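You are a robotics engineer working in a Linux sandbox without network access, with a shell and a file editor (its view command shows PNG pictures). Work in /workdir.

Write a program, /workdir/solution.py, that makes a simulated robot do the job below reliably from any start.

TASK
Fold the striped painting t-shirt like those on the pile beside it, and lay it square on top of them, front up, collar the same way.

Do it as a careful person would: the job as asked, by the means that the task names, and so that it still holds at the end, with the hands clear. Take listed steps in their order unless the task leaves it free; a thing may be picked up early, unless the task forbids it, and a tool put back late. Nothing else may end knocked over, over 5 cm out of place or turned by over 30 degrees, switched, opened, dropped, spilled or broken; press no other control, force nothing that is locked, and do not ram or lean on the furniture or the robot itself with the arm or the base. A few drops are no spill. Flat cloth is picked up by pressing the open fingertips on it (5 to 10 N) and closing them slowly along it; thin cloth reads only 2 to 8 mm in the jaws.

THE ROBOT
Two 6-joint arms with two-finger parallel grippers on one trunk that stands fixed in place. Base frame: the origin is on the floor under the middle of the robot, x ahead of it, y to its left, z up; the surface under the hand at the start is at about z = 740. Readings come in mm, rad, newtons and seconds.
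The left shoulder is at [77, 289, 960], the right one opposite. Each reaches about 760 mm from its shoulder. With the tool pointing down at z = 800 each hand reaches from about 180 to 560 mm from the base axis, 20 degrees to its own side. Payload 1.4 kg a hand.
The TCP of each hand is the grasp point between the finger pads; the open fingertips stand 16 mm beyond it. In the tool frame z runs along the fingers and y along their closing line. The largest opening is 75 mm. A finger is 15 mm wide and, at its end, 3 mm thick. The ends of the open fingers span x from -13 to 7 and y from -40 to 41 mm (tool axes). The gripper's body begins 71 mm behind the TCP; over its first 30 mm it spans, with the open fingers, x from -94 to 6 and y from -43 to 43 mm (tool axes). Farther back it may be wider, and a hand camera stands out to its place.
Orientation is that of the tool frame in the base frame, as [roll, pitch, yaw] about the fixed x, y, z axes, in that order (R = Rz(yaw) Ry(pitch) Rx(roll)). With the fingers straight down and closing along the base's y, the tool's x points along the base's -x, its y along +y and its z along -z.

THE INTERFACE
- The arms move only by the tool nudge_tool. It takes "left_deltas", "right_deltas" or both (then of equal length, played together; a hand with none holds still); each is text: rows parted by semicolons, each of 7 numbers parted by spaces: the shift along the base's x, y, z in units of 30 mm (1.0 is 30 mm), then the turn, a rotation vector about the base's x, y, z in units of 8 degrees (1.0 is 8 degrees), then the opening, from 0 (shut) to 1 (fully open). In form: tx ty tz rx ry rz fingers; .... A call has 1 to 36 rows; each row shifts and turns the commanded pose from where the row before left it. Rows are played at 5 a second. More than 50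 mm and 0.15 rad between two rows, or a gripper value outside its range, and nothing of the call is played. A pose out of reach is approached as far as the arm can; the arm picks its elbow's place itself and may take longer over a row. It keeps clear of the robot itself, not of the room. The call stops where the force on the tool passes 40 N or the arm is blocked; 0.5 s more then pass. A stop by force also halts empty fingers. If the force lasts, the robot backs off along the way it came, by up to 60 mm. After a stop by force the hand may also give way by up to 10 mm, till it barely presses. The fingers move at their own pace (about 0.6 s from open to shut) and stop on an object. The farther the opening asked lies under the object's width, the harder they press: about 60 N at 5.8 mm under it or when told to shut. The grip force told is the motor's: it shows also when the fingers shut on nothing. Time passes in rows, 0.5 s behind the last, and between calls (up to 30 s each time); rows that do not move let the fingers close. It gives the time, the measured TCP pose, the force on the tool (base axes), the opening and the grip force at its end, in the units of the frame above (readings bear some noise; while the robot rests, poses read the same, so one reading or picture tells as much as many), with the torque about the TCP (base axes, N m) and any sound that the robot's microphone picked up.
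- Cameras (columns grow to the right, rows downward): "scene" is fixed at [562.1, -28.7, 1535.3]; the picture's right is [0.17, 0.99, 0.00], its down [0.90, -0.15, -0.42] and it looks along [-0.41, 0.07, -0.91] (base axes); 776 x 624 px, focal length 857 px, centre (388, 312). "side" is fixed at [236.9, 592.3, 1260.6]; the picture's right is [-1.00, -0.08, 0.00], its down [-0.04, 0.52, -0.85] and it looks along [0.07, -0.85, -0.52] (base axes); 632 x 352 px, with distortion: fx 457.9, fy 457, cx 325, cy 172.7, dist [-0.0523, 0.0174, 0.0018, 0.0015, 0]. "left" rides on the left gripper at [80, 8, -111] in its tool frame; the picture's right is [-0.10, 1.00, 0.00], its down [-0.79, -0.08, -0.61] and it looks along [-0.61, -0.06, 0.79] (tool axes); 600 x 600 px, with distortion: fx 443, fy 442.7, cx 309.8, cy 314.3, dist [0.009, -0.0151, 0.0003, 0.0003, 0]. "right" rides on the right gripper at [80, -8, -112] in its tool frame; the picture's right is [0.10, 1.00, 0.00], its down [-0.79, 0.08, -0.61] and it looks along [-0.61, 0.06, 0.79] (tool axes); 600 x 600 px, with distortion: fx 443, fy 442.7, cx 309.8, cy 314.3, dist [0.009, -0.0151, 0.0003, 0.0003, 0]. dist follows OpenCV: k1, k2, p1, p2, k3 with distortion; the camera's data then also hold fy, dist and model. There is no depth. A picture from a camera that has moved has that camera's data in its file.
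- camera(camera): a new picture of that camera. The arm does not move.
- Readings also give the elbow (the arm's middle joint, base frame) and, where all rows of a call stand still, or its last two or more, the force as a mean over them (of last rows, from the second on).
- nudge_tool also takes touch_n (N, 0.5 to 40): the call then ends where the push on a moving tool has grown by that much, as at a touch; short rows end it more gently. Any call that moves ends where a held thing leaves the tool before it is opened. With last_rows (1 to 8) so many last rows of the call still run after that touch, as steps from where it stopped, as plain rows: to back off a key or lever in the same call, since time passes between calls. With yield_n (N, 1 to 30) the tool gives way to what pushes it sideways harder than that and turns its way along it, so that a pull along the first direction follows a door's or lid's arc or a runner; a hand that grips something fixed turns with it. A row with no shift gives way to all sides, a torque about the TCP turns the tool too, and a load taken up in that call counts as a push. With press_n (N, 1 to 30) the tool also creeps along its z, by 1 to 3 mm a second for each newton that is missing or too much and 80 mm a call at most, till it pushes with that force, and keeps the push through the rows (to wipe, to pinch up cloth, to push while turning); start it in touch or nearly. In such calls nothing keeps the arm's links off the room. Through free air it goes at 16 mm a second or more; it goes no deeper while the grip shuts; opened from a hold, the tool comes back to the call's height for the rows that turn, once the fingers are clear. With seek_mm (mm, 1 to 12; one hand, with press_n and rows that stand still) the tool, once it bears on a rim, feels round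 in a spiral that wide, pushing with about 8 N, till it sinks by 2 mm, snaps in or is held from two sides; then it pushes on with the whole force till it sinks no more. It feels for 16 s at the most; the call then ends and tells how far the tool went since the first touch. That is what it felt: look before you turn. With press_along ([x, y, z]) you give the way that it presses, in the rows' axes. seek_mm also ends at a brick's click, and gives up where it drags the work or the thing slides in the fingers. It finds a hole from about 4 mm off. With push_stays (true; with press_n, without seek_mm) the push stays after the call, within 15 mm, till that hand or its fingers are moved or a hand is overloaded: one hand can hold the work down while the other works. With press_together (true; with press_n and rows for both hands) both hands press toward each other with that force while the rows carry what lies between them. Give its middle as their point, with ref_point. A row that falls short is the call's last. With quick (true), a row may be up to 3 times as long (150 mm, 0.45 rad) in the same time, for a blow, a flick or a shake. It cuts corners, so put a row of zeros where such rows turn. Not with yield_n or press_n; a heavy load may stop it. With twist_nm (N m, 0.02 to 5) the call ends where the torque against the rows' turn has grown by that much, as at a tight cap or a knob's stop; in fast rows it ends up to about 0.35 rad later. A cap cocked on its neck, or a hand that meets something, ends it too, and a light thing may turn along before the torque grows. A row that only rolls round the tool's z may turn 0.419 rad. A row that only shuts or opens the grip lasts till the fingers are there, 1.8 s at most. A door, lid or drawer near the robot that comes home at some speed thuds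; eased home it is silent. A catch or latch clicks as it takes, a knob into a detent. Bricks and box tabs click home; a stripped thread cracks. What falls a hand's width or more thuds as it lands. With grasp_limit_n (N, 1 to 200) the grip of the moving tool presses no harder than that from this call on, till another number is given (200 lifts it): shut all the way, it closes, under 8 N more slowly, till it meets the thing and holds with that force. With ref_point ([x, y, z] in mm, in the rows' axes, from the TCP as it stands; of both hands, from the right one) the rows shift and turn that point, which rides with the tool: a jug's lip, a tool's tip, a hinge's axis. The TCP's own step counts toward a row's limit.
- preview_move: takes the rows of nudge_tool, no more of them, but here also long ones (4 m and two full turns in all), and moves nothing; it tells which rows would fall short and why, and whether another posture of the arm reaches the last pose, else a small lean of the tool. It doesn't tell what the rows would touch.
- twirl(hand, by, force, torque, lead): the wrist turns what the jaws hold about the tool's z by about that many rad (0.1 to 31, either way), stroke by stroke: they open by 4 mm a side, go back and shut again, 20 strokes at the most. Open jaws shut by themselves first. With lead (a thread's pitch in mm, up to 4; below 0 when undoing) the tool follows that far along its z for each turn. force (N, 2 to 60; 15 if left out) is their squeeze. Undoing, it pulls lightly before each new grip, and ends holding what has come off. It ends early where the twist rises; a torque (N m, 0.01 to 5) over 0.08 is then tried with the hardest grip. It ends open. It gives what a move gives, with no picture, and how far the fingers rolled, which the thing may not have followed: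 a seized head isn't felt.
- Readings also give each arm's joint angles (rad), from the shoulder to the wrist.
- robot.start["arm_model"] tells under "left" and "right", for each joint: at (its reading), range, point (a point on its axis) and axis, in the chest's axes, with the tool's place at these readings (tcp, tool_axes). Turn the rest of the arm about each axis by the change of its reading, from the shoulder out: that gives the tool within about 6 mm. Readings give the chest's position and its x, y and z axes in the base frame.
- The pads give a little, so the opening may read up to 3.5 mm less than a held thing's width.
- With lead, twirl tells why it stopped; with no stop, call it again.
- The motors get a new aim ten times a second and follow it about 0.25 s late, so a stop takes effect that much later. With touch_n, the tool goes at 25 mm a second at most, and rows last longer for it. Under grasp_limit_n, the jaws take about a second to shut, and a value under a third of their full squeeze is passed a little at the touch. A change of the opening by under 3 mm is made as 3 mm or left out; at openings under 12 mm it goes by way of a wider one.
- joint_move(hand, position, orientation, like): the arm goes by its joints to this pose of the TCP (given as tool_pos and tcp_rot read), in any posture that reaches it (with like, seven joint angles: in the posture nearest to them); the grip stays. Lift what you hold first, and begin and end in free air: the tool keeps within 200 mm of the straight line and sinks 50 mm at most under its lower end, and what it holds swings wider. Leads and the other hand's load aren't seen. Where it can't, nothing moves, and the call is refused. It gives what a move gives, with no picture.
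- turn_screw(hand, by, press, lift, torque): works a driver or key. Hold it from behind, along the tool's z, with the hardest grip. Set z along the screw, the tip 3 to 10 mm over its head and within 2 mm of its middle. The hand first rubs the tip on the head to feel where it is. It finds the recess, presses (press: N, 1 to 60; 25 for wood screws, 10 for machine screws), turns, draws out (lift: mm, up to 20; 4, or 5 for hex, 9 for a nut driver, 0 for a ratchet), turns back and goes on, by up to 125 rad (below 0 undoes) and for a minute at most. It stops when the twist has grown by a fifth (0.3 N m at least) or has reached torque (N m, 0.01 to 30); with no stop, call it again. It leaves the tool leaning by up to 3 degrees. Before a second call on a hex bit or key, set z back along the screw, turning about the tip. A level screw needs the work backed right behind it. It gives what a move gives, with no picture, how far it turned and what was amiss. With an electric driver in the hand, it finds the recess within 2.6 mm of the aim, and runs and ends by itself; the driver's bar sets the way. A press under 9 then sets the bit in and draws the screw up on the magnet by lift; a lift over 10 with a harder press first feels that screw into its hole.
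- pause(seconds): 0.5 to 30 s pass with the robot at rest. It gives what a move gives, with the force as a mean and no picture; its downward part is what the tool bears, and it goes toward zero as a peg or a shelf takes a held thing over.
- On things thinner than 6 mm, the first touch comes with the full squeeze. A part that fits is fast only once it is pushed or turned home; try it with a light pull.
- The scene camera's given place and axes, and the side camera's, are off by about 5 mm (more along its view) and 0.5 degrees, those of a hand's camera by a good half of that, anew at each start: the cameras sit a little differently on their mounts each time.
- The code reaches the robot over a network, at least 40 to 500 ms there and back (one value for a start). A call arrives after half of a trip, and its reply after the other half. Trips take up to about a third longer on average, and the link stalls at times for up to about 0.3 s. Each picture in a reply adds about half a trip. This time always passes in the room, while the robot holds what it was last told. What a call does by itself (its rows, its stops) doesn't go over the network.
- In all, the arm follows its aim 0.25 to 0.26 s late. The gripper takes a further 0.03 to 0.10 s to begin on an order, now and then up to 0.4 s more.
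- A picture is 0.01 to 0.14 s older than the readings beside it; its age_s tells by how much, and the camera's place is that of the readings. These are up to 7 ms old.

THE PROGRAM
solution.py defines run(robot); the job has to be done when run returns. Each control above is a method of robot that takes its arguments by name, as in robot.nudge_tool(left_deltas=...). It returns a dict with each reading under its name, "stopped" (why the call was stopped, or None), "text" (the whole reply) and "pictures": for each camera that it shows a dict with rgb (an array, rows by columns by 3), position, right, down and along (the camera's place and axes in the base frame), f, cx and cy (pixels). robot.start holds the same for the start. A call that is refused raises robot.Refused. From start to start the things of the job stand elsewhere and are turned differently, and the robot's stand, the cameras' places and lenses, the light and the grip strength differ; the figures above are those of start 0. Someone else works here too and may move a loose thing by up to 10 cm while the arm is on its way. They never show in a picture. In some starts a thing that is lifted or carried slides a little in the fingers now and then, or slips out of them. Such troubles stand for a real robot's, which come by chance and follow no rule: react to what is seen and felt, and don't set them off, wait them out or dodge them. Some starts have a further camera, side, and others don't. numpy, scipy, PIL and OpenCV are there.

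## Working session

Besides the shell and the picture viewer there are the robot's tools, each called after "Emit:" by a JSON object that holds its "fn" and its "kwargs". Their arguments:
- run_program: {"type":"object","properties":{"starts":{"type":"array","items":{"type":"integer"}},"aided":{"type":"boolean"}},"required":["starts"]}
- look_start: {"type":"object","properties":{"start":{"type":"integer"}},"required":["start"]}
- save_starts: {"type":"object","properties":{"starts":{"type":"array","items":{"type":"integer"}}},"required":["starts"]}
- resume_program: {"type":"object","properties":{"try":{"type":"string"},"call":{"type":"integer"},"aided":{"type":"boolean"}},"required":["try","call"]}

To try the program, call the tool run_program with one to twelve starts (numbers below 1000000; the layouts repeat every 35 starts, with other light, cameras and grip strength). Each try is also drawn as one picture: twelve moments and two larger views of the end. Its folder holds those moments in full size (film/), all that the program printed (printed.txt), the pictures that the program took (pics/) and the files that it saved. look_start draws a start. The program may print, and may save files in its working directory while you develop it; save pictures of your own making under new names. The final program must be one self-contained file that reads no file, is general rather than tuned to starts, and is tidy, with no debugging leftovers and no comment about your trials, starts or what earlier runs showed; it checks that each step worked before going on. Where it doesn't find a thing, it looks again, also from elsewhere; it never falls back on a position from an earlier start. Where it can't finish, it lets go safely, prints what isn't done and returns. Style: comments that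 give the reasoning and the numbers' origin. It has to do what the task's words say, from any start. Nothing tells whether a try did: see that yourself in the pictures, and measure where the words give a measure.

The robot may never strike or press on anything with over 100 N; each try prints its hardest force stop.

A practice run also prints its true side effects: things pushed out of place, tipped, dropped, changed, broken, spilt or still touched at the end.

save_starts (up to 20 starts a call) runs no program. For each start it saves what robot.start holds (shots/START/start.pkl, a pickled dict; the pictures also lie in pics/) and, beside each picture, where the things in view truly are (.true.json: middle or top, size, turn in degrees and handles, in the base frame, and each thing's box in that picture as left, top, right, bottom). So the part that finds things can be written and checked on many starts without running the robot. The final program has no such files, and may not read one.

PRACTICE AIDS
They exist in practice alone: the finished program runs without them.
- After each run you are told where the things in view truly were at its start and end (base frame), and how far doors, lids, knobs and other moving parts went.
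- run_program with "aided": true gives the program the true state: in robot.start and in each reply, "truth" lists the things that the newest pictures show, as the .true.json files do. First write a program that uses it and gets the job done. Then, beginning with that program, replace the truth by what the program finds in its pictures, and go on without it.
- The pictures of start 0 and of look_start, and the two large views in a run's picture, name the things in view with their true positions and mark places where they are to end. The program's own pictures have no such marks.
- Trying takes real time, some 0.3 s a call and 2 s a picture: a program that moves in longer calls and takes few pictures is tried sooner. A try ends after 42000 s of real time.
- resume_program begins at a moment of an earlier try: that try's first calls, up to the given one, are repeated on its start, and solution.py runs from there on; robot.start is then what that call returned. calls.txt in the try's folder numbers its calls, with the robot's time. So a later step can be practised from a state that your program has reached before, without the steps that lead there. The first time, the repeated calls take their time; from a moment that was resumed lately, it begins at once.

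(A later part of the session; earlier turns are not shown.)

```bash
cd /workdir; ls runs | tail -30; ls dev
```

```text
024_start209
024_start233
024_start238
024_start241
024_start281
024_start284
024_start287
024_start302
024_start316
024_start319
024_start320
024_start323
025_start163
025_start209
025_start233
025_start238
025_start280
025_start281
025_start284
025_start287
025_start302
025_start316
026_start209
026_start233
026_start238
026_start280
026_start281
026_start284
026_start287
026_start302
a3.py
a3_012.py
a3_013.py
a3_014.py
a3_015.py
a3_016.py
a4.py
a4_023.py
an2.py
an3.py
an4.py
an5.py
an6.py
an7.py
an8.py
an9.py
b2.py
base.py
blank.png
build.sh
build3.sh
build4.sh
crop.py
dry.py
dry3.py
e1.py
e2.py
e3.py
e4.py
e5.py
e6.py
e7.py
e8.py
e9.py
endpic.py
endpic2.py
f1.py
f10.py
f11.py
f12.py
f13.py
f2.py
f3.py
f4.py
f5.py
f6.py
f7.py
f8.py
f9.py
final_v1.py
fitcol.py
fitcol2.py
fitk.py
g1.py
g2.py
h2.py
h3.py
h4.py
h5.py
h6.py
h7.py
h8.py
handerr.py
handerr2.py
k2.py
kin.py
ld.py
m1.png
m2.png
mont.py
ortho.py
picat.py
reach.py
s3.py
s3_012.py
s3_013.py
s3_014.py
s3_015.py
s3_016.py
s4.py
strip.py
survey.py
tpl.png
tv3.py
zreg.py
```

```bash
cd /workdir; cat dev/f12.py
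```

```text
DRY = globals().get('DRY', False); LIGHT = True                                         #DEV
NTOP, TRUTH = [0], {}                                                                   #DEV
def note(reply):                                                                        #DEV
    for t in reply.get('truth') or []:                                                  #DEV
        if isinstance(t, dict): TRUTH[t['name'] + ('' if 'corners' in t else ' up' if t['centre'][2] > 760 else ' low')] = t   #DEV
    return reply                                                                        #DEV
def truth(tag):                                                                         #DEV
    for n, t in sorted(TRUTH.items()):                                                  #DEV
        if 'shirt' in n: log('    TRUTH', tag, n[-4:], *[np.array(t[k]).ravel().round() for k in ('centre', 'yaw', 'tilt', 'own_corners', 'neck', 'top_z') if k in t])   #DEV
    TRUTH.clear()                                                                       #DEV
def pics(arms, *cs):                                                                    #DEV
    if LIGHT: return                                                                    #DEV
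    for c in cs:                                                                        #DEV
        try: note(arms.robot.camera(camera=c))                                          #DEV
        except arms.robot.Refused: pass                                                 #DEV
def savetop(arms, views, z, name, region=None):                                         #DEV
    W = np.array([v.from_above(cv2.erode(np.float32(v.marks != 0), disc(3)) + .002, arms.errors, z) for v in views])   #DEV
    W = W / np.array([1 + (np.linalg.norm(GRID - v.camera(arms.errors)[0][:2], axis=2) / 200) ** 6 for v in views])   #DEV
    im = (np.array([v.from_above(v.rgb, arms.errors, z) for v in views]) * W[..., None]).sum(0) / (W.sum(0)[..., None] + 1e-12)   #DEV
    im = cv2.resize(np.uint8(np.clip(im, 0, 255)), None, fx=2, fy=2, interpolation=cv2.INTER_CUBIC)   #DEV
    if region is not None: cv2.drawContours(im, [2 * c for c in cv2.findContours(region, 0, 1)[0]], -1, (0, 255, 0), 1)   #DEV
    NTOP[0] += 1; cv2.imwrite('top%02d_%s.png' % (NTOP[0], name), im[::-1, ::-1, ::-1])   #DEV
    pickle.dump((arms.errors, [(v.hand, v.tcp, v.axes) for v in views]), open('top%02d.pkl' % NTOP[0], 'wb'))   #DEV
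FAKE = {}                                                                               #DEV
# --------------------------------------------------------------------------------------
# Looking
# --------------------------------------------------------------------------------------

def pair(middle, z, angle, span):
    """Places for both hands, the left one on the side that the angle points to."""
    return at(middle + np.outer([0.5, -0.5], span * heading(angle)), z)


def snap(arms, hands=(LEFT, RIGHT)):
    """A new view from each of these hands."""
    pictures = [arms.robot.camera(camera=HANDS[k])["pictures"][HANDS[k]] for k in hands]
    return [View(k, picture, *arms.measured(), arms.widths()[k])
            for k, picture in zip(hands, pictures)]


def look(arms, middle, angle, span, gaps):
    """Views from both sides of a place, from 260 mm up, where the two cameras together
    cover a whole shirt. The fingers hide a part of each, and another part with another gap."""
    tips, views = pair(middle, TABLE + 260, angle + 90, span), []
    for gap in gaps:
        arms.move(aim(tips, np.add([-90, 90], angle), 0, 0, gap, 0), tag='look')
        views += snap(arms)
    return views


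def look_down(arms, places):
    """Views from the right hand alone, the only one that reaches over the pile. At this
    height it does not reach beyond x = 400."""
    arms.move(aim([360, 240, 1000], -45, 0, 0, hand=LEFT), tag='aside')
    views = []
    for x, y in places:
        arms.move(aim([min(x, 400), y, 1045], 90, -20, 0, OPEN, hand=RIGHT), tag='see pile')
        views += snap(arms, [RIGHT])
    return views


def find_shirt(arms):
    """The flat shirt's pose, and the views that show it. Its outline also calibrates the
    hands, so it is seen in postures like those of the work: each hand once far out."""
    for middle in ([410, 30], [410, 130], [380, -80]):
        views = look(arms, middle, 0, 410, [OPEN])
        pose = search(table_map(views, arms.errors, TABLE + 2), SHIRT, range(-180, 180, 6))
        arms.move(aim([[540, 210, 880], [350, 60, 900]], [-45, 30], [15, 20], 0), tag='cal')
        views += snap(arms)
        arms.move(aim([[400, 190, 950], [400, -130, 950]], [-20, 20], 0, 0),
                  aim([[390, 10, 900], [520, -130, 880]], [-45, 45], [25, 15], 0), tag='cal')
        views += snap(arms)
        if DRY: return TRUE.copy(), views                                               #DEV
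        # The second fit starts near the answer, and so is not led off by other edges.
        pose, errors = fit_shirt(views, *fit_shirt(views, pose, arms.errors))
        seen, alike = agreement(table_map(views, errors, TABLE + 2), filled(placed(SHIRT, pose)))
        log('    SHIRT', pose, 'agree %.2f %.2f' % (seen, alike), np.degrees(errors[:, :6]).ravel()); truth('shirt')   #DEV
        if seen > 0.5 and alike > 0.88:
            arms.errors = errors
            savetop(arms, views, TABLE + 2, 'cal', filled(placed(SHIRT, pose)))          #DEV
            return pose, views
    raise Trouble("no shirt lies flat on the table")


def find_pile(arms, shirt, expected=None):
    """The pile as (x, y, angle of its collar, length, width). Shirt is the region of the map
    to leave out, or None once it lies on the pile. The pile is looked for where it is
    expected, then ever farther round."""
    tours = [[(370, -300), (370, -470)], [(300, -570), (400, -390), (400, -180)]]
    z, size = PILE_RIM, np.array([228.0, 188.0])      # half the shirt's length, by 188
    if expected is not None:
        tours.insert(0, expected[:2] + [(20, 0), (20, -70)])
        size = expected[3:]
    if shirt is None:
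        # With the new shirt on top the outline is widest higher up, and looks a little larger.
        z, size, shirt = PILE_TOP, size + [8, 20], np.zeros(GRID.shape[:2], np.uint8)
    views = []
    for tour in tours:
        views += look_down(arms, tour)
        if DRY: return FAKE['pile'].copy()                                              #DEV
        marks = table_map(views, arms.errors, z) * (1 - cv2.dilate(shirt, disc(9)))
        pose = search(marks, FOLDED * size, range(0, 180, 6))
        # The outline is nearly the same all four ways round, but the collar's end is plain.
        ways = pose[2] + np.arange(4) * 90
        end = [(68, -55), (90, -55), (90, 55), (68, 55)]
        blue = np.array([striped(views, arms.errors, z, placed(end, np.r_[pose[:2], way]))
                         for way in ways])
        way = (ways[(blue - np.roll(blue, 2)).argmin()] + 180) % 360 - 180
        pose = search(marks, FOLDED * size, way + np.arange(-12, 13, 4))
        pile = fit_pile(views, arms.errors, np.r_[pose, size], z)
        seen, alike = agreement(marks, filled(placed(FOLDED * pile[3:], pile)))
        log('    PILE', pile, 'meant', expected, 'agree %.2f %.2f stripes' % (seen, alike), (blue * 1000).round()); truth('pile'); savetop(arms, views, z + 10, 'pile', filled(placed(FOLDED * pile[3:], pile)))   #DEV
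        if seen > 0.55 and alike > 0.75:
            return pile if expected is None else np.r_[pile[:3], expected[3:]]
    raise Trouble("the pile is not to be seen on the right")


def survey(arms, frame, pile):
    """The shape of the partly folded shirt, which was laid down at the frame."""
    for shift in ([0, 0], [-30, -70], [-30, 70]):
        views = look(arms, placed((-135, 145), frame) + shift, frame[2], 470, [0, OPEN])
        marks = table_map(views, arms.errors, TABLE + 7)
        marks[filled(placed(FOLDED * (pile[3:] + 24), pile)) > 0] = -1
        region = cloth_region(marks, placed((-70, 170), frame))
        if DRY: region = filled(placed(np.array(FAKE['shape'], float), frame))           #DEV
        seen, _ = agreement(marks, region)
        pics(arms, 'scene', 'side'); savetop(arms, views, TABLE + 10, 'shape', region); log('    seen %.2f area %.0f' % (seen, region.sum() * CELL ** 2)); truth('shape')   #DEV
        if DRY: seen = 1                                                                 #DEV
        # Even as a strip it covers more than 400 by 150 mm, and it keeps its length of 445.
        if seen > 0.9 and region.sum() * CELL ** 2 > 400 * 150:
            shape = Shape(region, frame[2])
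            s = shape; log('    SHAPE angle %.1f' % s.angle, 'ends', s.ends, 'corners', s.corners(0).ravel(), s.corners(1).ravel(), 'widths', s.widths())   #DEV
            if abs(np.ptp(shape.ends) - 445) < 45:
                return shape
    raise Trouble("the shirt does not lie as it should")


def find_hem(arms, pile, expected):
    """The far corner of the dragged strip's hem, in the pile's axes. Only the right hand
    sees it, past the cloth that it holds. Unless bare table shows beside the corner, the
    corner is hidden, and what is expected of it is returned."""
    views = snap(arms, [RIGHT])
    marks = table_map(views, arms.errors, TABLE + 7)
    region = cloth_region(marks, placed(expected + [-40, 45], pile))
    savetop(arms, views, TABLE + 7, 'hem', region); truth('hem')                         #DEV
    along, across = local(GRID[region > 0], pile).T
    end = along[abs(across + 45) < 30].max(initial=0)
    far = across[abs(along - end + 35) < 15].min(initial=0)
    beside = marks[filled(placed([(end - back, far - out) for back, out in
                                  ((20, 5), (50, 5), (50, 15), (20, 15))], pile)) > 0]
    log('    HEM end %.0f expected %.0f swing %.0f beside %.2f' % (end, expected[0], far - expected[1], beside.mean()))   #DEV
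    seen = abs(end - expected[0]) < 50 and beside.sum() < -0.7 * beside.size
    return np.array([end, far]) if seen else expected


# --------------------------------------------------------------------------------------
# Handling cloth
# --------------------------------------------------------------------------------------

def pinch(arms, spots, angles, gap, force, via, check, shift=0, least=1.5):
    """Both hands press on the cloth at the spots and close, moving by the shift as they do.
    Check gets the views from just above and returns the spots, corrected; so does this. A
    grip thinner than least has too few layers, and is tried again, wider and harder."""
    shift = shift + np.zeros((2, 2))
    stages = ((spots, TABLE + 36, 0), (spots, TABLE, force), (spots + shift, TABLE, force))
    states = np.array([aim(at(xy, z), *angles, gap, -push * UP)[0] for xy, z, push in stages])
    angles = arms.ease(states, tied=False)[1, :, ANGLES]
    log('    pinch', spots.ravel(), angles.ravel())                                      #DEV
    # A pitched finger stands on an edge of its end, and a pressing arm draws in by 5 mm.
    lean = np.sin(np.radians(angles[:, 1]))
    z = TABLE + 1 + np.maximum(7 * lean, -16 * lean)
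    lead = (5 - 14 * np.maximum(lean, 0))[:, None] * unit(spots - BASES[:, :2])
    arms.move(via, aim(at(spots + lead, z + 36), *angles.T, gap), tag='hover')
    spots = check(snap(arms))
    hands, ends = np.array([LEFT, RIGHT]), spots + shift
    for more in (0, 2, 4):
        xy, low = (spots + lead)[hands], z[hands]
        again = [aim(at(xy, low + 2), push=0, hand=hands, rows=2),
                 aim(at(xy, low + 12), gap=gap + 3 * more, hand=hands, rows=3)] if more else []
        # The push is asked for only after a slow touch: a fast one peaks at over 40 N.
        arms.move(*again, aim(at(xy, low + 12), *angles[hands].T, hand=hands),
                  aim(at(xy, low), push=-UP, hand=hands, rows=3),
                  aim(push=-(force + more) * UP, hand=hands, rows=4), aim(),
                  aim(at((ends + lead)[hands], low), gap=0, hand=hands, rows=6), aim(), tag='pinch')
        pics(arms, 'left', 'right'); log('    GRIP', arms.widths(), 'lag', (spots + shift - arms.pose()[0][:, :2]).ravel())   #DEV
        # Friction may have held a hand back from where it was to close.
        ends = ends + 1.3 * np.clip(spots + shift - arms.pose()[0][:, :2], -15, 15)
        hands = np.flatnonzero(arms.widths() < least)
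        if not len(hands):
            break
    if arms.widths().min() < 1:
        raise Trouble("the fingers got no hold of the shirt")
    arms.holding = True
    return spots


def pinch_edge(arms, shape, near, inward, angles, force, via, depth=12, extra=0, least=1.5):
    """A grip on the very edge, which leaves no curl: one finger stands on the table outside
    it and sweeps it against the other, which stays on the cloth. For that the hand goes
    inward by nearly half its gap, and by the extra that it lags. Returns the grips."""
    gap, sweep = 44, 18
    inward = inward + np.zeros((2, 2))
    spots = np.array([shape.edge(*line) for line in zip(near, inward)]) + depth * inward
    log('    edge moved', ((spots - near) * inward).sum(1) - depth)                       #DEV

    def check(views):
        log('    HOVER agree %.2f %.2f' % agreement(table_map(views, arms.errors, TABLE + 5), shape.region))   #DEV
        if DRY: return spots                                                             #DEV
        if agreement(table_map(views, arms.errors, TABLE + 5), shape.region)[1] < 0.75:
            raise Trouble("the shirt has been moved")
        return spots

    shift = (sweep + np.reshape(extra, (-1, 1))) * inward
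    return pinch(arms, spots, angles, gap, force, via, check, shift, least) + sweep * inward


def release(arms, sweep=(0, 0)):
    """Open a little, so that the fingers miss the table, slip off the cloth and rise."""
    arms.holding = False
    pics(arms, 'scene', 'left', 'right')                                                 #DEV
    tips = arms.state[:, XYZ] + at(sweep, 0)
    arms.move(aim(gap=28), aim(tips, step=14), aim(tips + 70 * UP), tag='release')


def let_go(arms):
    """From anywhere: set down what is held, open, and rise clear of the things. Whatever
    stops one of these moves, the others are still tried."""
    tips = arms.state[:, XYZ] + 8 * UP
    if arms.holding:
        tips[:, 2] = np.minimum(tips[:, 2], PILE_TOP + 40)
    arms.holding = False
    lifted = at(tips, np.maximum(tips[:, 2], PILE_TOP + 100))
    for goal in (aim(tips, push=0, step=25, rows=2), aim(gap=40, rows=2), aim(lifted, step=25)):
        with contextlib.suppress(Trouble, arms.robot.Refused):
            arms.move(goal, tag='let go')


def slide_shirt(arms, pose, shift, inner):
    """Draw the flat shirt along under the open fingers, held as near the hem as the table
    allows. Friction holds the soft arms back by a twentieth of the way."""
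    lines = [placed([(a, side) for a in range(28, 300, 4)], pose) for side in (135, -135)]
< truncated lines 242-391 >
...ear, far = (grip + shifts - BASES[RIGHT, :2] for grip in self.grips(pose))
            room = placed(SHIRT, pose)[:, 1].min() + shifts[:, 1] - pile[:, 1].max()
            # The right hand presses well up to 570 mm out. The left wrist must stay 80 mm
            # short of the right arm's plane, where that elbow is, and within its own reach.
            beyond = dot(near, heading(angle_of(far) + 90).T)[:, 0]
            near_x, near_y = (near + BASES[RIGHT, :2]).T
            lack = np.maximum([np.hypot(*far.T) - 570, 3 * (80 - beyond), -160 - near_y,
                               5 * (self.inner - near_x), 5 * (15 - room)], 0)
            # Cloth follows well toward the hem; sideways it is more apt to ruck.
            shift = shifts[((lack ** 2).sum(0) + shifts ** 2 @ [0.02, 0.4]).argmin()]
            log('    PLACE', shift, 'lack', lack[:, (shifts == shift).all(1)].ravel())   #DEV
            if np.hypot(*shift) < 28:       # so little the hands make up for by leaning
                return pose, views
            slide_shirt(self.arms, pose, shift, self.inner)
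        raise Trouble("the shirt stays out of reach")

    def fold_first_side(self):
        """Lift the shirt by its right fold line, turn it a quarter, and lay it down away
        from the robot. It then lies face down, collar to the right, that side folded in."""
        arms = self.arms
        pose, views = self.place_shirt()

        def check(close_views):
            if DRY: return self.grips(pose)                                              #DEV
            found, errors = fit_shirt(views + close_views, pose, arms.errors)
            marks = table_map(close_views, errors, TABLE + 2)
            log('    HOVER', found, 'agree %.2f %.2f' % agreement(marks, filled(placed(SHIRT, found))))   #DEV
            if agreement(marks, filled(placed(SHIRT, found)))[1] < 0.8:
                raise Trouble("the shirt has been moved")
            arms.errors = errors
            return self.grips(found)

        # Front and back together read 3 mm; with the front alone the shirt would shear.
        spots, yaw = self.grips(pose), pose[2] + np.array([-12, 10])
        via = aim(at(spots + [[30, 70], [0, -50]], 850), yaw, 0, 0, 46)
        middle = pinch(arms, spots, (yaw, 0, 0), 46, 9, via, check, least=2.4).mean(0)
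        span, first_yaw = np.hypot(*(spots[0] - spots[1])) + 2, arms.state[:, 3]

        def hold(middle, z, turned=1, pitch=0, **more):
            """The fold held taut, turned by this part of the quarter. High up, the wrists
            follow the turn only partly, and lean."""
            angle = (pose[2] + 180) * (1 - turned) + (self.frame[2] + 90) * turned
            last_yaw = np.array([-100, -73] if turned == 1 and z < 900 else [-80, -45])
            return aim(pair(middle, z, angle, span), first_yaw * (1 - turned) + last_yaw * turned,
                       pitch, 16 * (z > 1000), push=0, step=38, **more)

        def short_of_fold(way):
            return placed((-way, span / 2), self.frame)

        # The body hangs 240 mm from the grips, which take up 23 mm, and the sleeve 340 mm.
        # Lifted clear, the sleeve swings to the near side and touches down first.
        body = HALF_SHIRT[0][1] + self.pile[4] / 2 - 23
        laying = [hold(short_of_fold(290 - way), TABLE + z)
                  for way, z in lay_down(body, 285 - body)]
        arms.move(hold(middle, 785, 0, None, rows=2), hold(middle + [0, 50], 850, 0.2),
                  hold((middle + [380, 90]) / 2, 910, 0.42),
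                  hold(short_of_fold(150) - [20, 90], 970, 0.68),
                  hold(short_of_fold(302), TABLE + 345), hold(short_of_fold(327), TABLE + 352),
                  aim(), hold(short_of_fold(290), TABLE + body + 12), *laying,
                  hold(short_of_fold(0), TABLE + 22), tag='R1')
        release(arms)
        FAKE['shape'] = [(23, 386), (23, -40), (-120, -62), (-315, 47), (-262, 140), (-229, 125), (-229, 386)]   #DEV

    def fold_second_side(self):
        """Fold the near side over by its hem corner and its cuff, to the pile's width."""
        arms = self.arms
        shape = survey(arms, self.frame, self.pile)
        # With one side in, the hem is about 250 mm wide instead of 332.
        if shape.widths()[-1] > 295:
            raise Trouble("the first side does not stay folded")
        (near, end), (far, _) = shape.corners(1)
        outermost = shape.points @ [-1, -0.25]      # slanted, to pick the cuff's upper corner
        cuff = shape.points[outermost > outermost.max() - 3].mean(0)
        edges = np.array([(near, end - 13), cuff])
        # The strip is made 5 mm narrower than the pile: it spreads when it is folded in half.
        flaps = np.array([far, shape.sides(cuff[1])[1]]) - edges[:, 0] - self.pile[4] + [4, 6]
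        edges, yaw = edges @ shape.axes, shape.angle + np.array([-90, 90])
        log('    edges', edges.ravel(), 'flaps', flaps)                                   #DEV
        via = aim(at(edges + 30 * shape.across, 860), yaw, 0, 0, 44)
        grips = pinch_edge(arms, shape, edges, shape.across, (yaw, 0, 0), 7, via)
        # An edge travels twice its flap; the grips are 34 mm in, before and after. The arch
        # is flatter than a half circle, so that it does not lift the rest.
        ways = np.maximum(2 * flaps - 68, 10)
        arch = ((0.03, 0.13), (0.25, 0.31), (0.5, 0.36), (0.78, 0.23), (1, 0))
        # A sleeve that lies turned toward the hem would pull a pleat into the shoulder. So
        # the cuff is brought to 108 mm from the collar's tips, as it is on the flat shirt.
        travel = np.c_[ways, [0, np.clip(shape.ends[0] + 108 - cuff[1], -45, 0)]] @ shape.axes
        arms.move(*[aim(at(grips + part * travel, TABLE + np.array([14, 18]) + rise * ways),
                        push=0, step=25) for part, rise in arch], tag='S3')
        release(arms)
        FAKE['shape'] = [(23, 386), (23, -40), (-69, -64), (-161, -40), (-161, 386)]     #DEV
        self.strip = survey(arms, self.frame, self.pile)
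        if self.strip.widths().max() > self.pile[4] + 40:
            raise Trouble("the second side does not stay folded")

    def carry(self, poses):
        """Slide the pile with both hands. The joints' friction takes an unknown part of the
        squeeze, so each further clamp is firmer. Above 6 N it would tilt the light pile."""
        self.pile = poses[-1]
        carry_pile(self.arms, poses, self.squeeze)
        self.squeeze = min(self.squeeze + 0.8, 6)

    def push(self, y, angle):
        """Push the pile straight to this y."""
        pile, self.pile = self.pile, np.r_[self.pile[0], y, angle, self.pile[3:]]
        push_pile(self.arms, pile, self.pile)

    def bring_pile(self, strip):
        """Set the pile in line with the strip, collar to collar, with 26 mm between them
        for the fingers."""
        arms, self.region = self.arms, strip.region
        middle = strip.sides(strip.ends.mean()).mean()
        goal = np.r_[[middle, strip.ends[0] - 26 - self.pile[3] / 2] @ strip.axes,
                     strip.angle + 90, self.pile[3:]]
        for left in range(6)[::-1]:
            pile = self.pile = find_pile(arms, self.region, self.pile)
            if self.home is None:
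                self.home = pile
            # The fold goes by where the pile is seen, so it may be a little off the goal.
            off = abs(np.r_[strip.axes @ (pile - goal)[:2], pile[2] - goal[2]])
            log('    OFF', strip.axes @ (pile - goal)[:2], pile[2] - goal[2])             #DEV
            if (off < np.multiply([10, 14, 3], 1 if left > 1 else 1.8)).all():
                return
            if pile[1] < TURN_Y - 35:
                self.push(TURN_Y, pile[2])
            else:
                clear = goal - np.r_[36 * strip.along, 0, 0, 0]    # room for its corners to swing
                self.carry([pile, clear, goal] if off[2] > 15 else [pile, goal])
        raise Trouble("the pile could not be set in line with the shirt")

    def fold_onto_pile(self):
        """Drag the strip by its shoulders till the hem lies on the pile's collar end, then
        bring the shoulders back over it. That makes the last fold in place, front up."""
        arms = self.arms
        strip, self.strip = self.strip or survey(arms, self.frame, self.pile), None
        self.bring_pile(strip)
        pile = self.pile
        # Each corner is taken along its diagonal, and only just: a deep bite leaves a crease.
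        # The right hand, stretched far out, lags more and must keep off the collar's tip.
        corners = strip.corners(0)
        corners[:, 1] = corners[:, 1].mean() + np.array([0, 4])
        corners, yaw = corners @ strip.axes, np.array([-45, 42])
        angles = (strip.angle + yaw, [20, 8], 7)
        via = aim(at(corners + [[-30, 110], [0, 0]], 880), *angles, 44)
        grips = pinch_edge(arms, strip, corners, heading(strip.angle + yaw + 90).T, angles, 8, via,
                           depth=7, extra=[0, 6], least=1.75)
        middle, span = grips.mean(0), np.hypot(*(grips[0] - grips[1])) + 10
        aside = middle @ strip.across - strip.sides(strip.ends.mean()).mean()
        length = strip.ends[1] - middle @ strip.along
        skew = -np.diff(arms.pose()[0][:, :2] @ strip.along)[0]    # the left hand's, to the hem
        log('    S4 length %.0f span %.0f aside %.0f skew %.1f' % (length, span, aside, skew))   #DEV

        def hold(middle, z, slope, angle, yaw, pitch, roll=0, step=30, askew=0, **more):
            """The cloth leaves the hands at the slope: 0 is to the left, 90 is down."""
            run, drop = (skew + askew) * heading(slope)
            tips = pair(middle, z, angle + 180, span)
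            tips += np.outer([0.5, -0.5], at(run * heading(angle + 90), -drop))
            return aim(tips, np.add(angle, yaw), pitch, roll, push=0, step=step, **more)

        def over(way, z, slope, *angles, out=0, **more):
            """Over the pile, this far in from its collar end, and out from the robot. The
            upper half, 185 mm long, can go out only by turning about the fold."""
            return hold(placed((pile[3] / 2 - way, -aside - out), pile), PILE_TOP + z, slope,
                        pile[2] - 90, *angles, askew=-out * span / 185, **more)

        # Half way, the hem is still on the table, and shows how the strip is running.
        way, z = 105, 148
        arms.move(hold(middle, 785, 30, strip.angle, yaw, None, rows=2),
                  hold(middle - 12 * strip.along, 880, 50, strip.angle, yaw, [30, 12]),
                  over(0, z, 65, yaw, [45, 16]), over(way, z, 65, yaw, [55, 16], -5), tag='pull')
        expected = np.array([pile[3] / 2 - way + trail(length, PILE_TOP + z - TABLE),
                             -strip.widths()[-1] / 2])
        late, swing = find_hem(arms, pile, expected) - expected
        # The strip is stiff in its plane: one hand ahead by 1 mm swings the hem by 2 to 3 mm.
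        skew += np.clip(0.45 * swing, -15, 15)
        # The hem is to end 17 mm inside the tips of the pile's collar.
        way, z = 17 + trail(length, 255) + 0.7 * late, 255
        arms.move(over(135, 185, 65, yaw, [55, 16]), over(190, 240, 65, yaw, [55, 16], 0),
                  over(way, z, 65, yaw, [55, 16], step=22), tag='drag')
        pics(arms, 'scene', 'side', 'right'); truth('drag')                              #DEV
        # An arc about the pile's other end keeps the upper half taut; slack, it would kink.
        # It bows outward, so that the loose sleeve falls inside. The grips lie 55 to 60 mm
        # below the collar's tips, and end just above the layers.
        arms.move(over(238, 205, 90, yaw, [50, 15], out=8),
                  over(172, 182, 115, [-35, 42], [40, 15], -10, out=20),
                  over(127, 145, 135, [-20, 41], [30, 13], -22, out=22),
                  over(89, 100, 150, [-10, 40], [25, 12], -30, out=16),
                  over(59, 38, 170, [-10, 40], [20, 12], -30, out=1, step=22), tag='S4')
        self.region = None
        # Swept forward, the fingers lay the collar flat instead of leaving it standing.
        release(arms, 35 * heading(pile[2]))

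    def check_stack(self):
        """See that the shirt keeps within the 25 mm allowed of the pile's edges."""
        arms, pile = self.arms, self.pile
        views = look_down(arms, pile[:2] + [(0, 50), (10, -25), (20, -100)])
        if DRY: return                                                                   #DEV
        region = cloth_region(table_map(views, arms.errors, PILE_TOP + 18), pile[:2])
        points = local(GRID[region > 0], pile)
        pics(arms, 'scene', 'side'); truth('done')                                       #DEV
        log('    RESULT', points.min(0) + pile[3:] / 2, points.max(0) - pile[3:] / 2); savetop(arms, views, PILE_TOP + 20, 'done', filled(placed(FOLDED * pile[3:], pile)))   #DEV
        overhang = (abs(points) - pile[3:] / 2).max()
        if overhang > 25:
            raise Trouble("it stands out over the pile's edge by %.0f mm" % overhang)

    def return_pile(self):
        """Turn the pile back and push it to where it stood: if it can be, to within about
        half of the 50 mm and 30 degrees that are allowed."""
        arms, home = self.arms, self.home
        for left in range(6)[::-1]:
            pile = self.pile = find_pile(arms, self.region, self.pile)
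            off, within_reach = abs(pile - home), pile[1] > TURN_Y - 35
            # A push squares the pile by itself, but does not mend its x.
            astray = (off[[0, 2]] > ([28, 16] if within_reach and left > 3 else [38, 22])).any()
            if not astray and off[1] < 20:
                return
            if left and astray and within_reach:
                # Both ways of moving it drift outward, together by about a centimetre.
                self.carry([pile, np.r_[home[0] - 10, TURN_Y, home[2:]]])
            elif left:
                self.push(TURN_Y if astray else home[1], home[2])
        raise Trouble("it stays out of place")


def run(robot):
    if DRY: FAKE['pile'] = np.array([*PILE0[:2], 1, 227, 187.])                          #DEV
    log('VARIANT', {}); camera = robot.camera; robot.camera = lambda **k: note(camera(**k))   #DEV
    job = Job(robot)
    try:
        job.attempt(job.fold_first_side)
        job.attempt(job.fold_second_side)
        job.attempt(job.fold_onto_pile)
        job.attempt(job.check_stack, tries=1)
    except Trouble as trouble:
        log('FAILED', trouble)                                                           #DEV
        print("Not done: the shirt is not folded square on the pile (%s)." % trouble)
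    if job.home is not None:
        try:
            job.attempt(job.return_pile, tries=2)
        except Trouble as trouble:
            log('FAILED', trouble)                                                       #DEV
            print("Not done: the pile is not put back (%s)." % trouble)
```

```bash
cd /workdir; python3 dev/h8.py 'runs/026_*'; diff dev/f12.py dev/f13.py; diff dev/f12.py dev/g2.py
```

```text
026 209 flaps [66.6, 134.8] cuff from collar 103 w [258.6, 305.4, 241.1, 251.3, 246.4] ang -12 []
026 233 flaps [69.8, 138.5] cuff from collar 110 w [260.2, 319.1, 234.8, 249.0, 243.8] ang -12 []
026 238 flaps [61.1, 129.8] cuff from collar 103 w [244.5, 302.8, 247.3, 249.0, 240.8] ang -13 []
026 280 flaps [65.5, 143.5] cuff from collar 114 w [263.8, 317.5, 244.2, 248.8, 245.3] ang -14 []
026 281 flaps [60.6, 119.6] cuff from collar 95 w [237.3, 291.2, 246.0, 247.1, 236.5] ang -12 []
026 284 flaps [70.0, 135.6] cuff from collar 131 w [217.8, 316.9, 250.3, 251.1, 248.8] ang -13 []
026 287 flaps [68.5, 113.2] cuff from collar 84 w [209.5, 283.4, 238.1, 251.7, 249.2] ang -13 []
026 302 flaps [57.9, 133.4] cuff from collar 121 w [239.1, 311.2, 230.3, 241.5, 234.9] ang -13 []
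314c314,315
<     degrees, so that hand leans further than that, for its tips to lead."""
---
>     degrees, so that hand leans further than that, for its tips to lead. As the pile turns,
>     it also pitches, to keep its wrist from under the right arm."""
319c320,321
<                    pose[2] - np.array([172, 90]), [0, -12], [40, 0], [0, OPEN], push, **more)
---
>                    pose[2] - np.array([172, 90]), [pose[2] / 4, -12], [40, 0], [0, OPEN], push,
>                    **more)
464,466c466,473
<         edges = np.array([(near, end - 13), cuff])
<         # The strip is made 5 mm narrower than the pile: it spreads when it is folded in half.
<         flaps = np.array([far, shape.sides(cuff[1])[1]]) - edges[:, 0] - self.pile[4] + [4, 6]
---
>         edges, far = np.array([(near, end - 13), cuff]), np.array([far, shape.sides(cuff[1])[1]])
>         # The sleeve has landed a little rucked, or turned toward the hem, and would leave a
>         # pleat in the shoulder. So it is first drawn out to where it is on the flat shirt:
>         # 341 mm from the fold and 108 mm from the collar's tips.
>         flat_cuff = np.array([far[1] - 341, shape.ends[0] + 108])
>         smoothing = np.array([(0, 0), np.clip(flat_cuff - cuff, [-25, -45], 0)])
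>         # The strip is made a little narrower than the pile: it spreads when it is folded in half.
>         flaps = far - (edges + smoothing)[:, 0] - self.pile[4] + [4, 3]
468c475
<         log('    edges', edges.ravel(), 'flaps', flaps)                                   #DEV
---
>         log('    edges', edges.ravel(), 'flaps', flaps, 'smoothing', smoothing[1])        #DEV
473c480
<         ways = np.maximum(2 * flaps - 68, 10)
---
>         starts, ways = grips + smoothing @ shape.axes, np.maximum(2 * flaps - 68, 10)
475,479c482,485
<         # A sleeve that lies turned toward the hem would pull a pleat into the shoulder. So
<         # the cuff is brought to 108 mm from the collar's tips, as it is on the flat shirt.
<         travel = np.c_[ways, [0, np.clip(shape.ends[0] + 108 - cuff[1], -45, 0)]] @ shape.axes
<         arms.move(*[aim(at(grips + part * travel, TABLE + np.array([14, 18]) + rise * ways),
<                         push=0, step=25) for part, rise in arch], tag='S3')
---
>         low = TABLE + np.array([14, 18])
>         arms.move(aim(at(grips, low), push=0, rows=2), aim(at(starts, low), step=15), aim(),
>                   *[aim(at(starts + part * np.outer(ways, shape.across), low + rise * ways), step=25)
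>                     for part, rise in arch], tag='S3')
566c572,573
<         # The hem is to end 17 mm inside the tips of the pile's collar.
---
>         # The hem is to end 17 mm inside the tips of the pile's collar. The right hand pitches
>         # forward, which draws its elbow back from where the left wrist comes.
568,569c575,576
<         arms.move(over(135, 185, 65, yaw, [55, 16]), over(190, 240, 65, yaw, [55, 16], 0),
<                   over(way, z, 65, yaw, [55, 16], step=22), tag='drag')
---
>         arms.move(over(135, 185, 65, yaw, [55, 22]), over(190, 240, 65, yaw, [58, 30], 0),
>                   over(way, z, 65, [-52, 42], [60, 33], step=22), tag='drag')
574,575c581,582
<         arms.move(over(238, 205, 90, yaw, [50, 15], out=8),
<                   over(172, 182, 115, [-35, 42], [40, 15], -10, out=20),
---
>         arms.move(over(238, 205, 90, [-52, 42], [58, 32], out=8),
>                   over(172, 182, 115, [-35, 42], [44, 22], -10, out=20),
429c429
<         def hold(middle, z, turned=1, pitch=0, **more):
---
>         def hold(middle, z, turned=1, pitch=0, step=38, **more):
433c433
<             last_yaw = np.array([-100, -73] if turned == 1 and z < 900 else [-80, -45])
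---
>             last_yaw = np.array([-100, -73] if turned == 1 and z < 900 else [-80, -52])
435c435
<                        pitch, 16 * (z > 1000), push=0, step=38, **more)
---
>                        pitch, 16 * (z > 1000), push=0, step=step, **more)
437,438c437,438
<         def short_of_fold(way):
<             return placed((-way, span / 2), self.frame)
---
>         def short_of_fold(way, right=0):
>             return placed((-way, span / 2 - right), self.frame)
448,449c448,449
<                   hold(short_of_fold(302), TABLE + 345), hold(short_of_fold(327), TABLE + 352),
<                   aim(), hold(short_of_fold(290), TABLE + body + 12), *laying,
---
>                   hold(short_of_fold(300, 70), TABLE + 345), hold(short_of_fold(320, 70), TABLE + 355), tag='R0')
>         arms.move(hold(short_of_fold(320, 70), TABLE + 325), hold(short_of_fold(288, 0), TABLE + body + 15, step=25), *laying,
469c469
<         via = aim(at(edges + 30 * shape.across, 860), yaw, 0, 0, 44)
---
>         raise SystemExit
621c621,622
<         job.attempt(job.fold_second_side)
---
>         with contextlib.suppress(SystemExit): job.attempt(job.fold_second_side)
>         return
```

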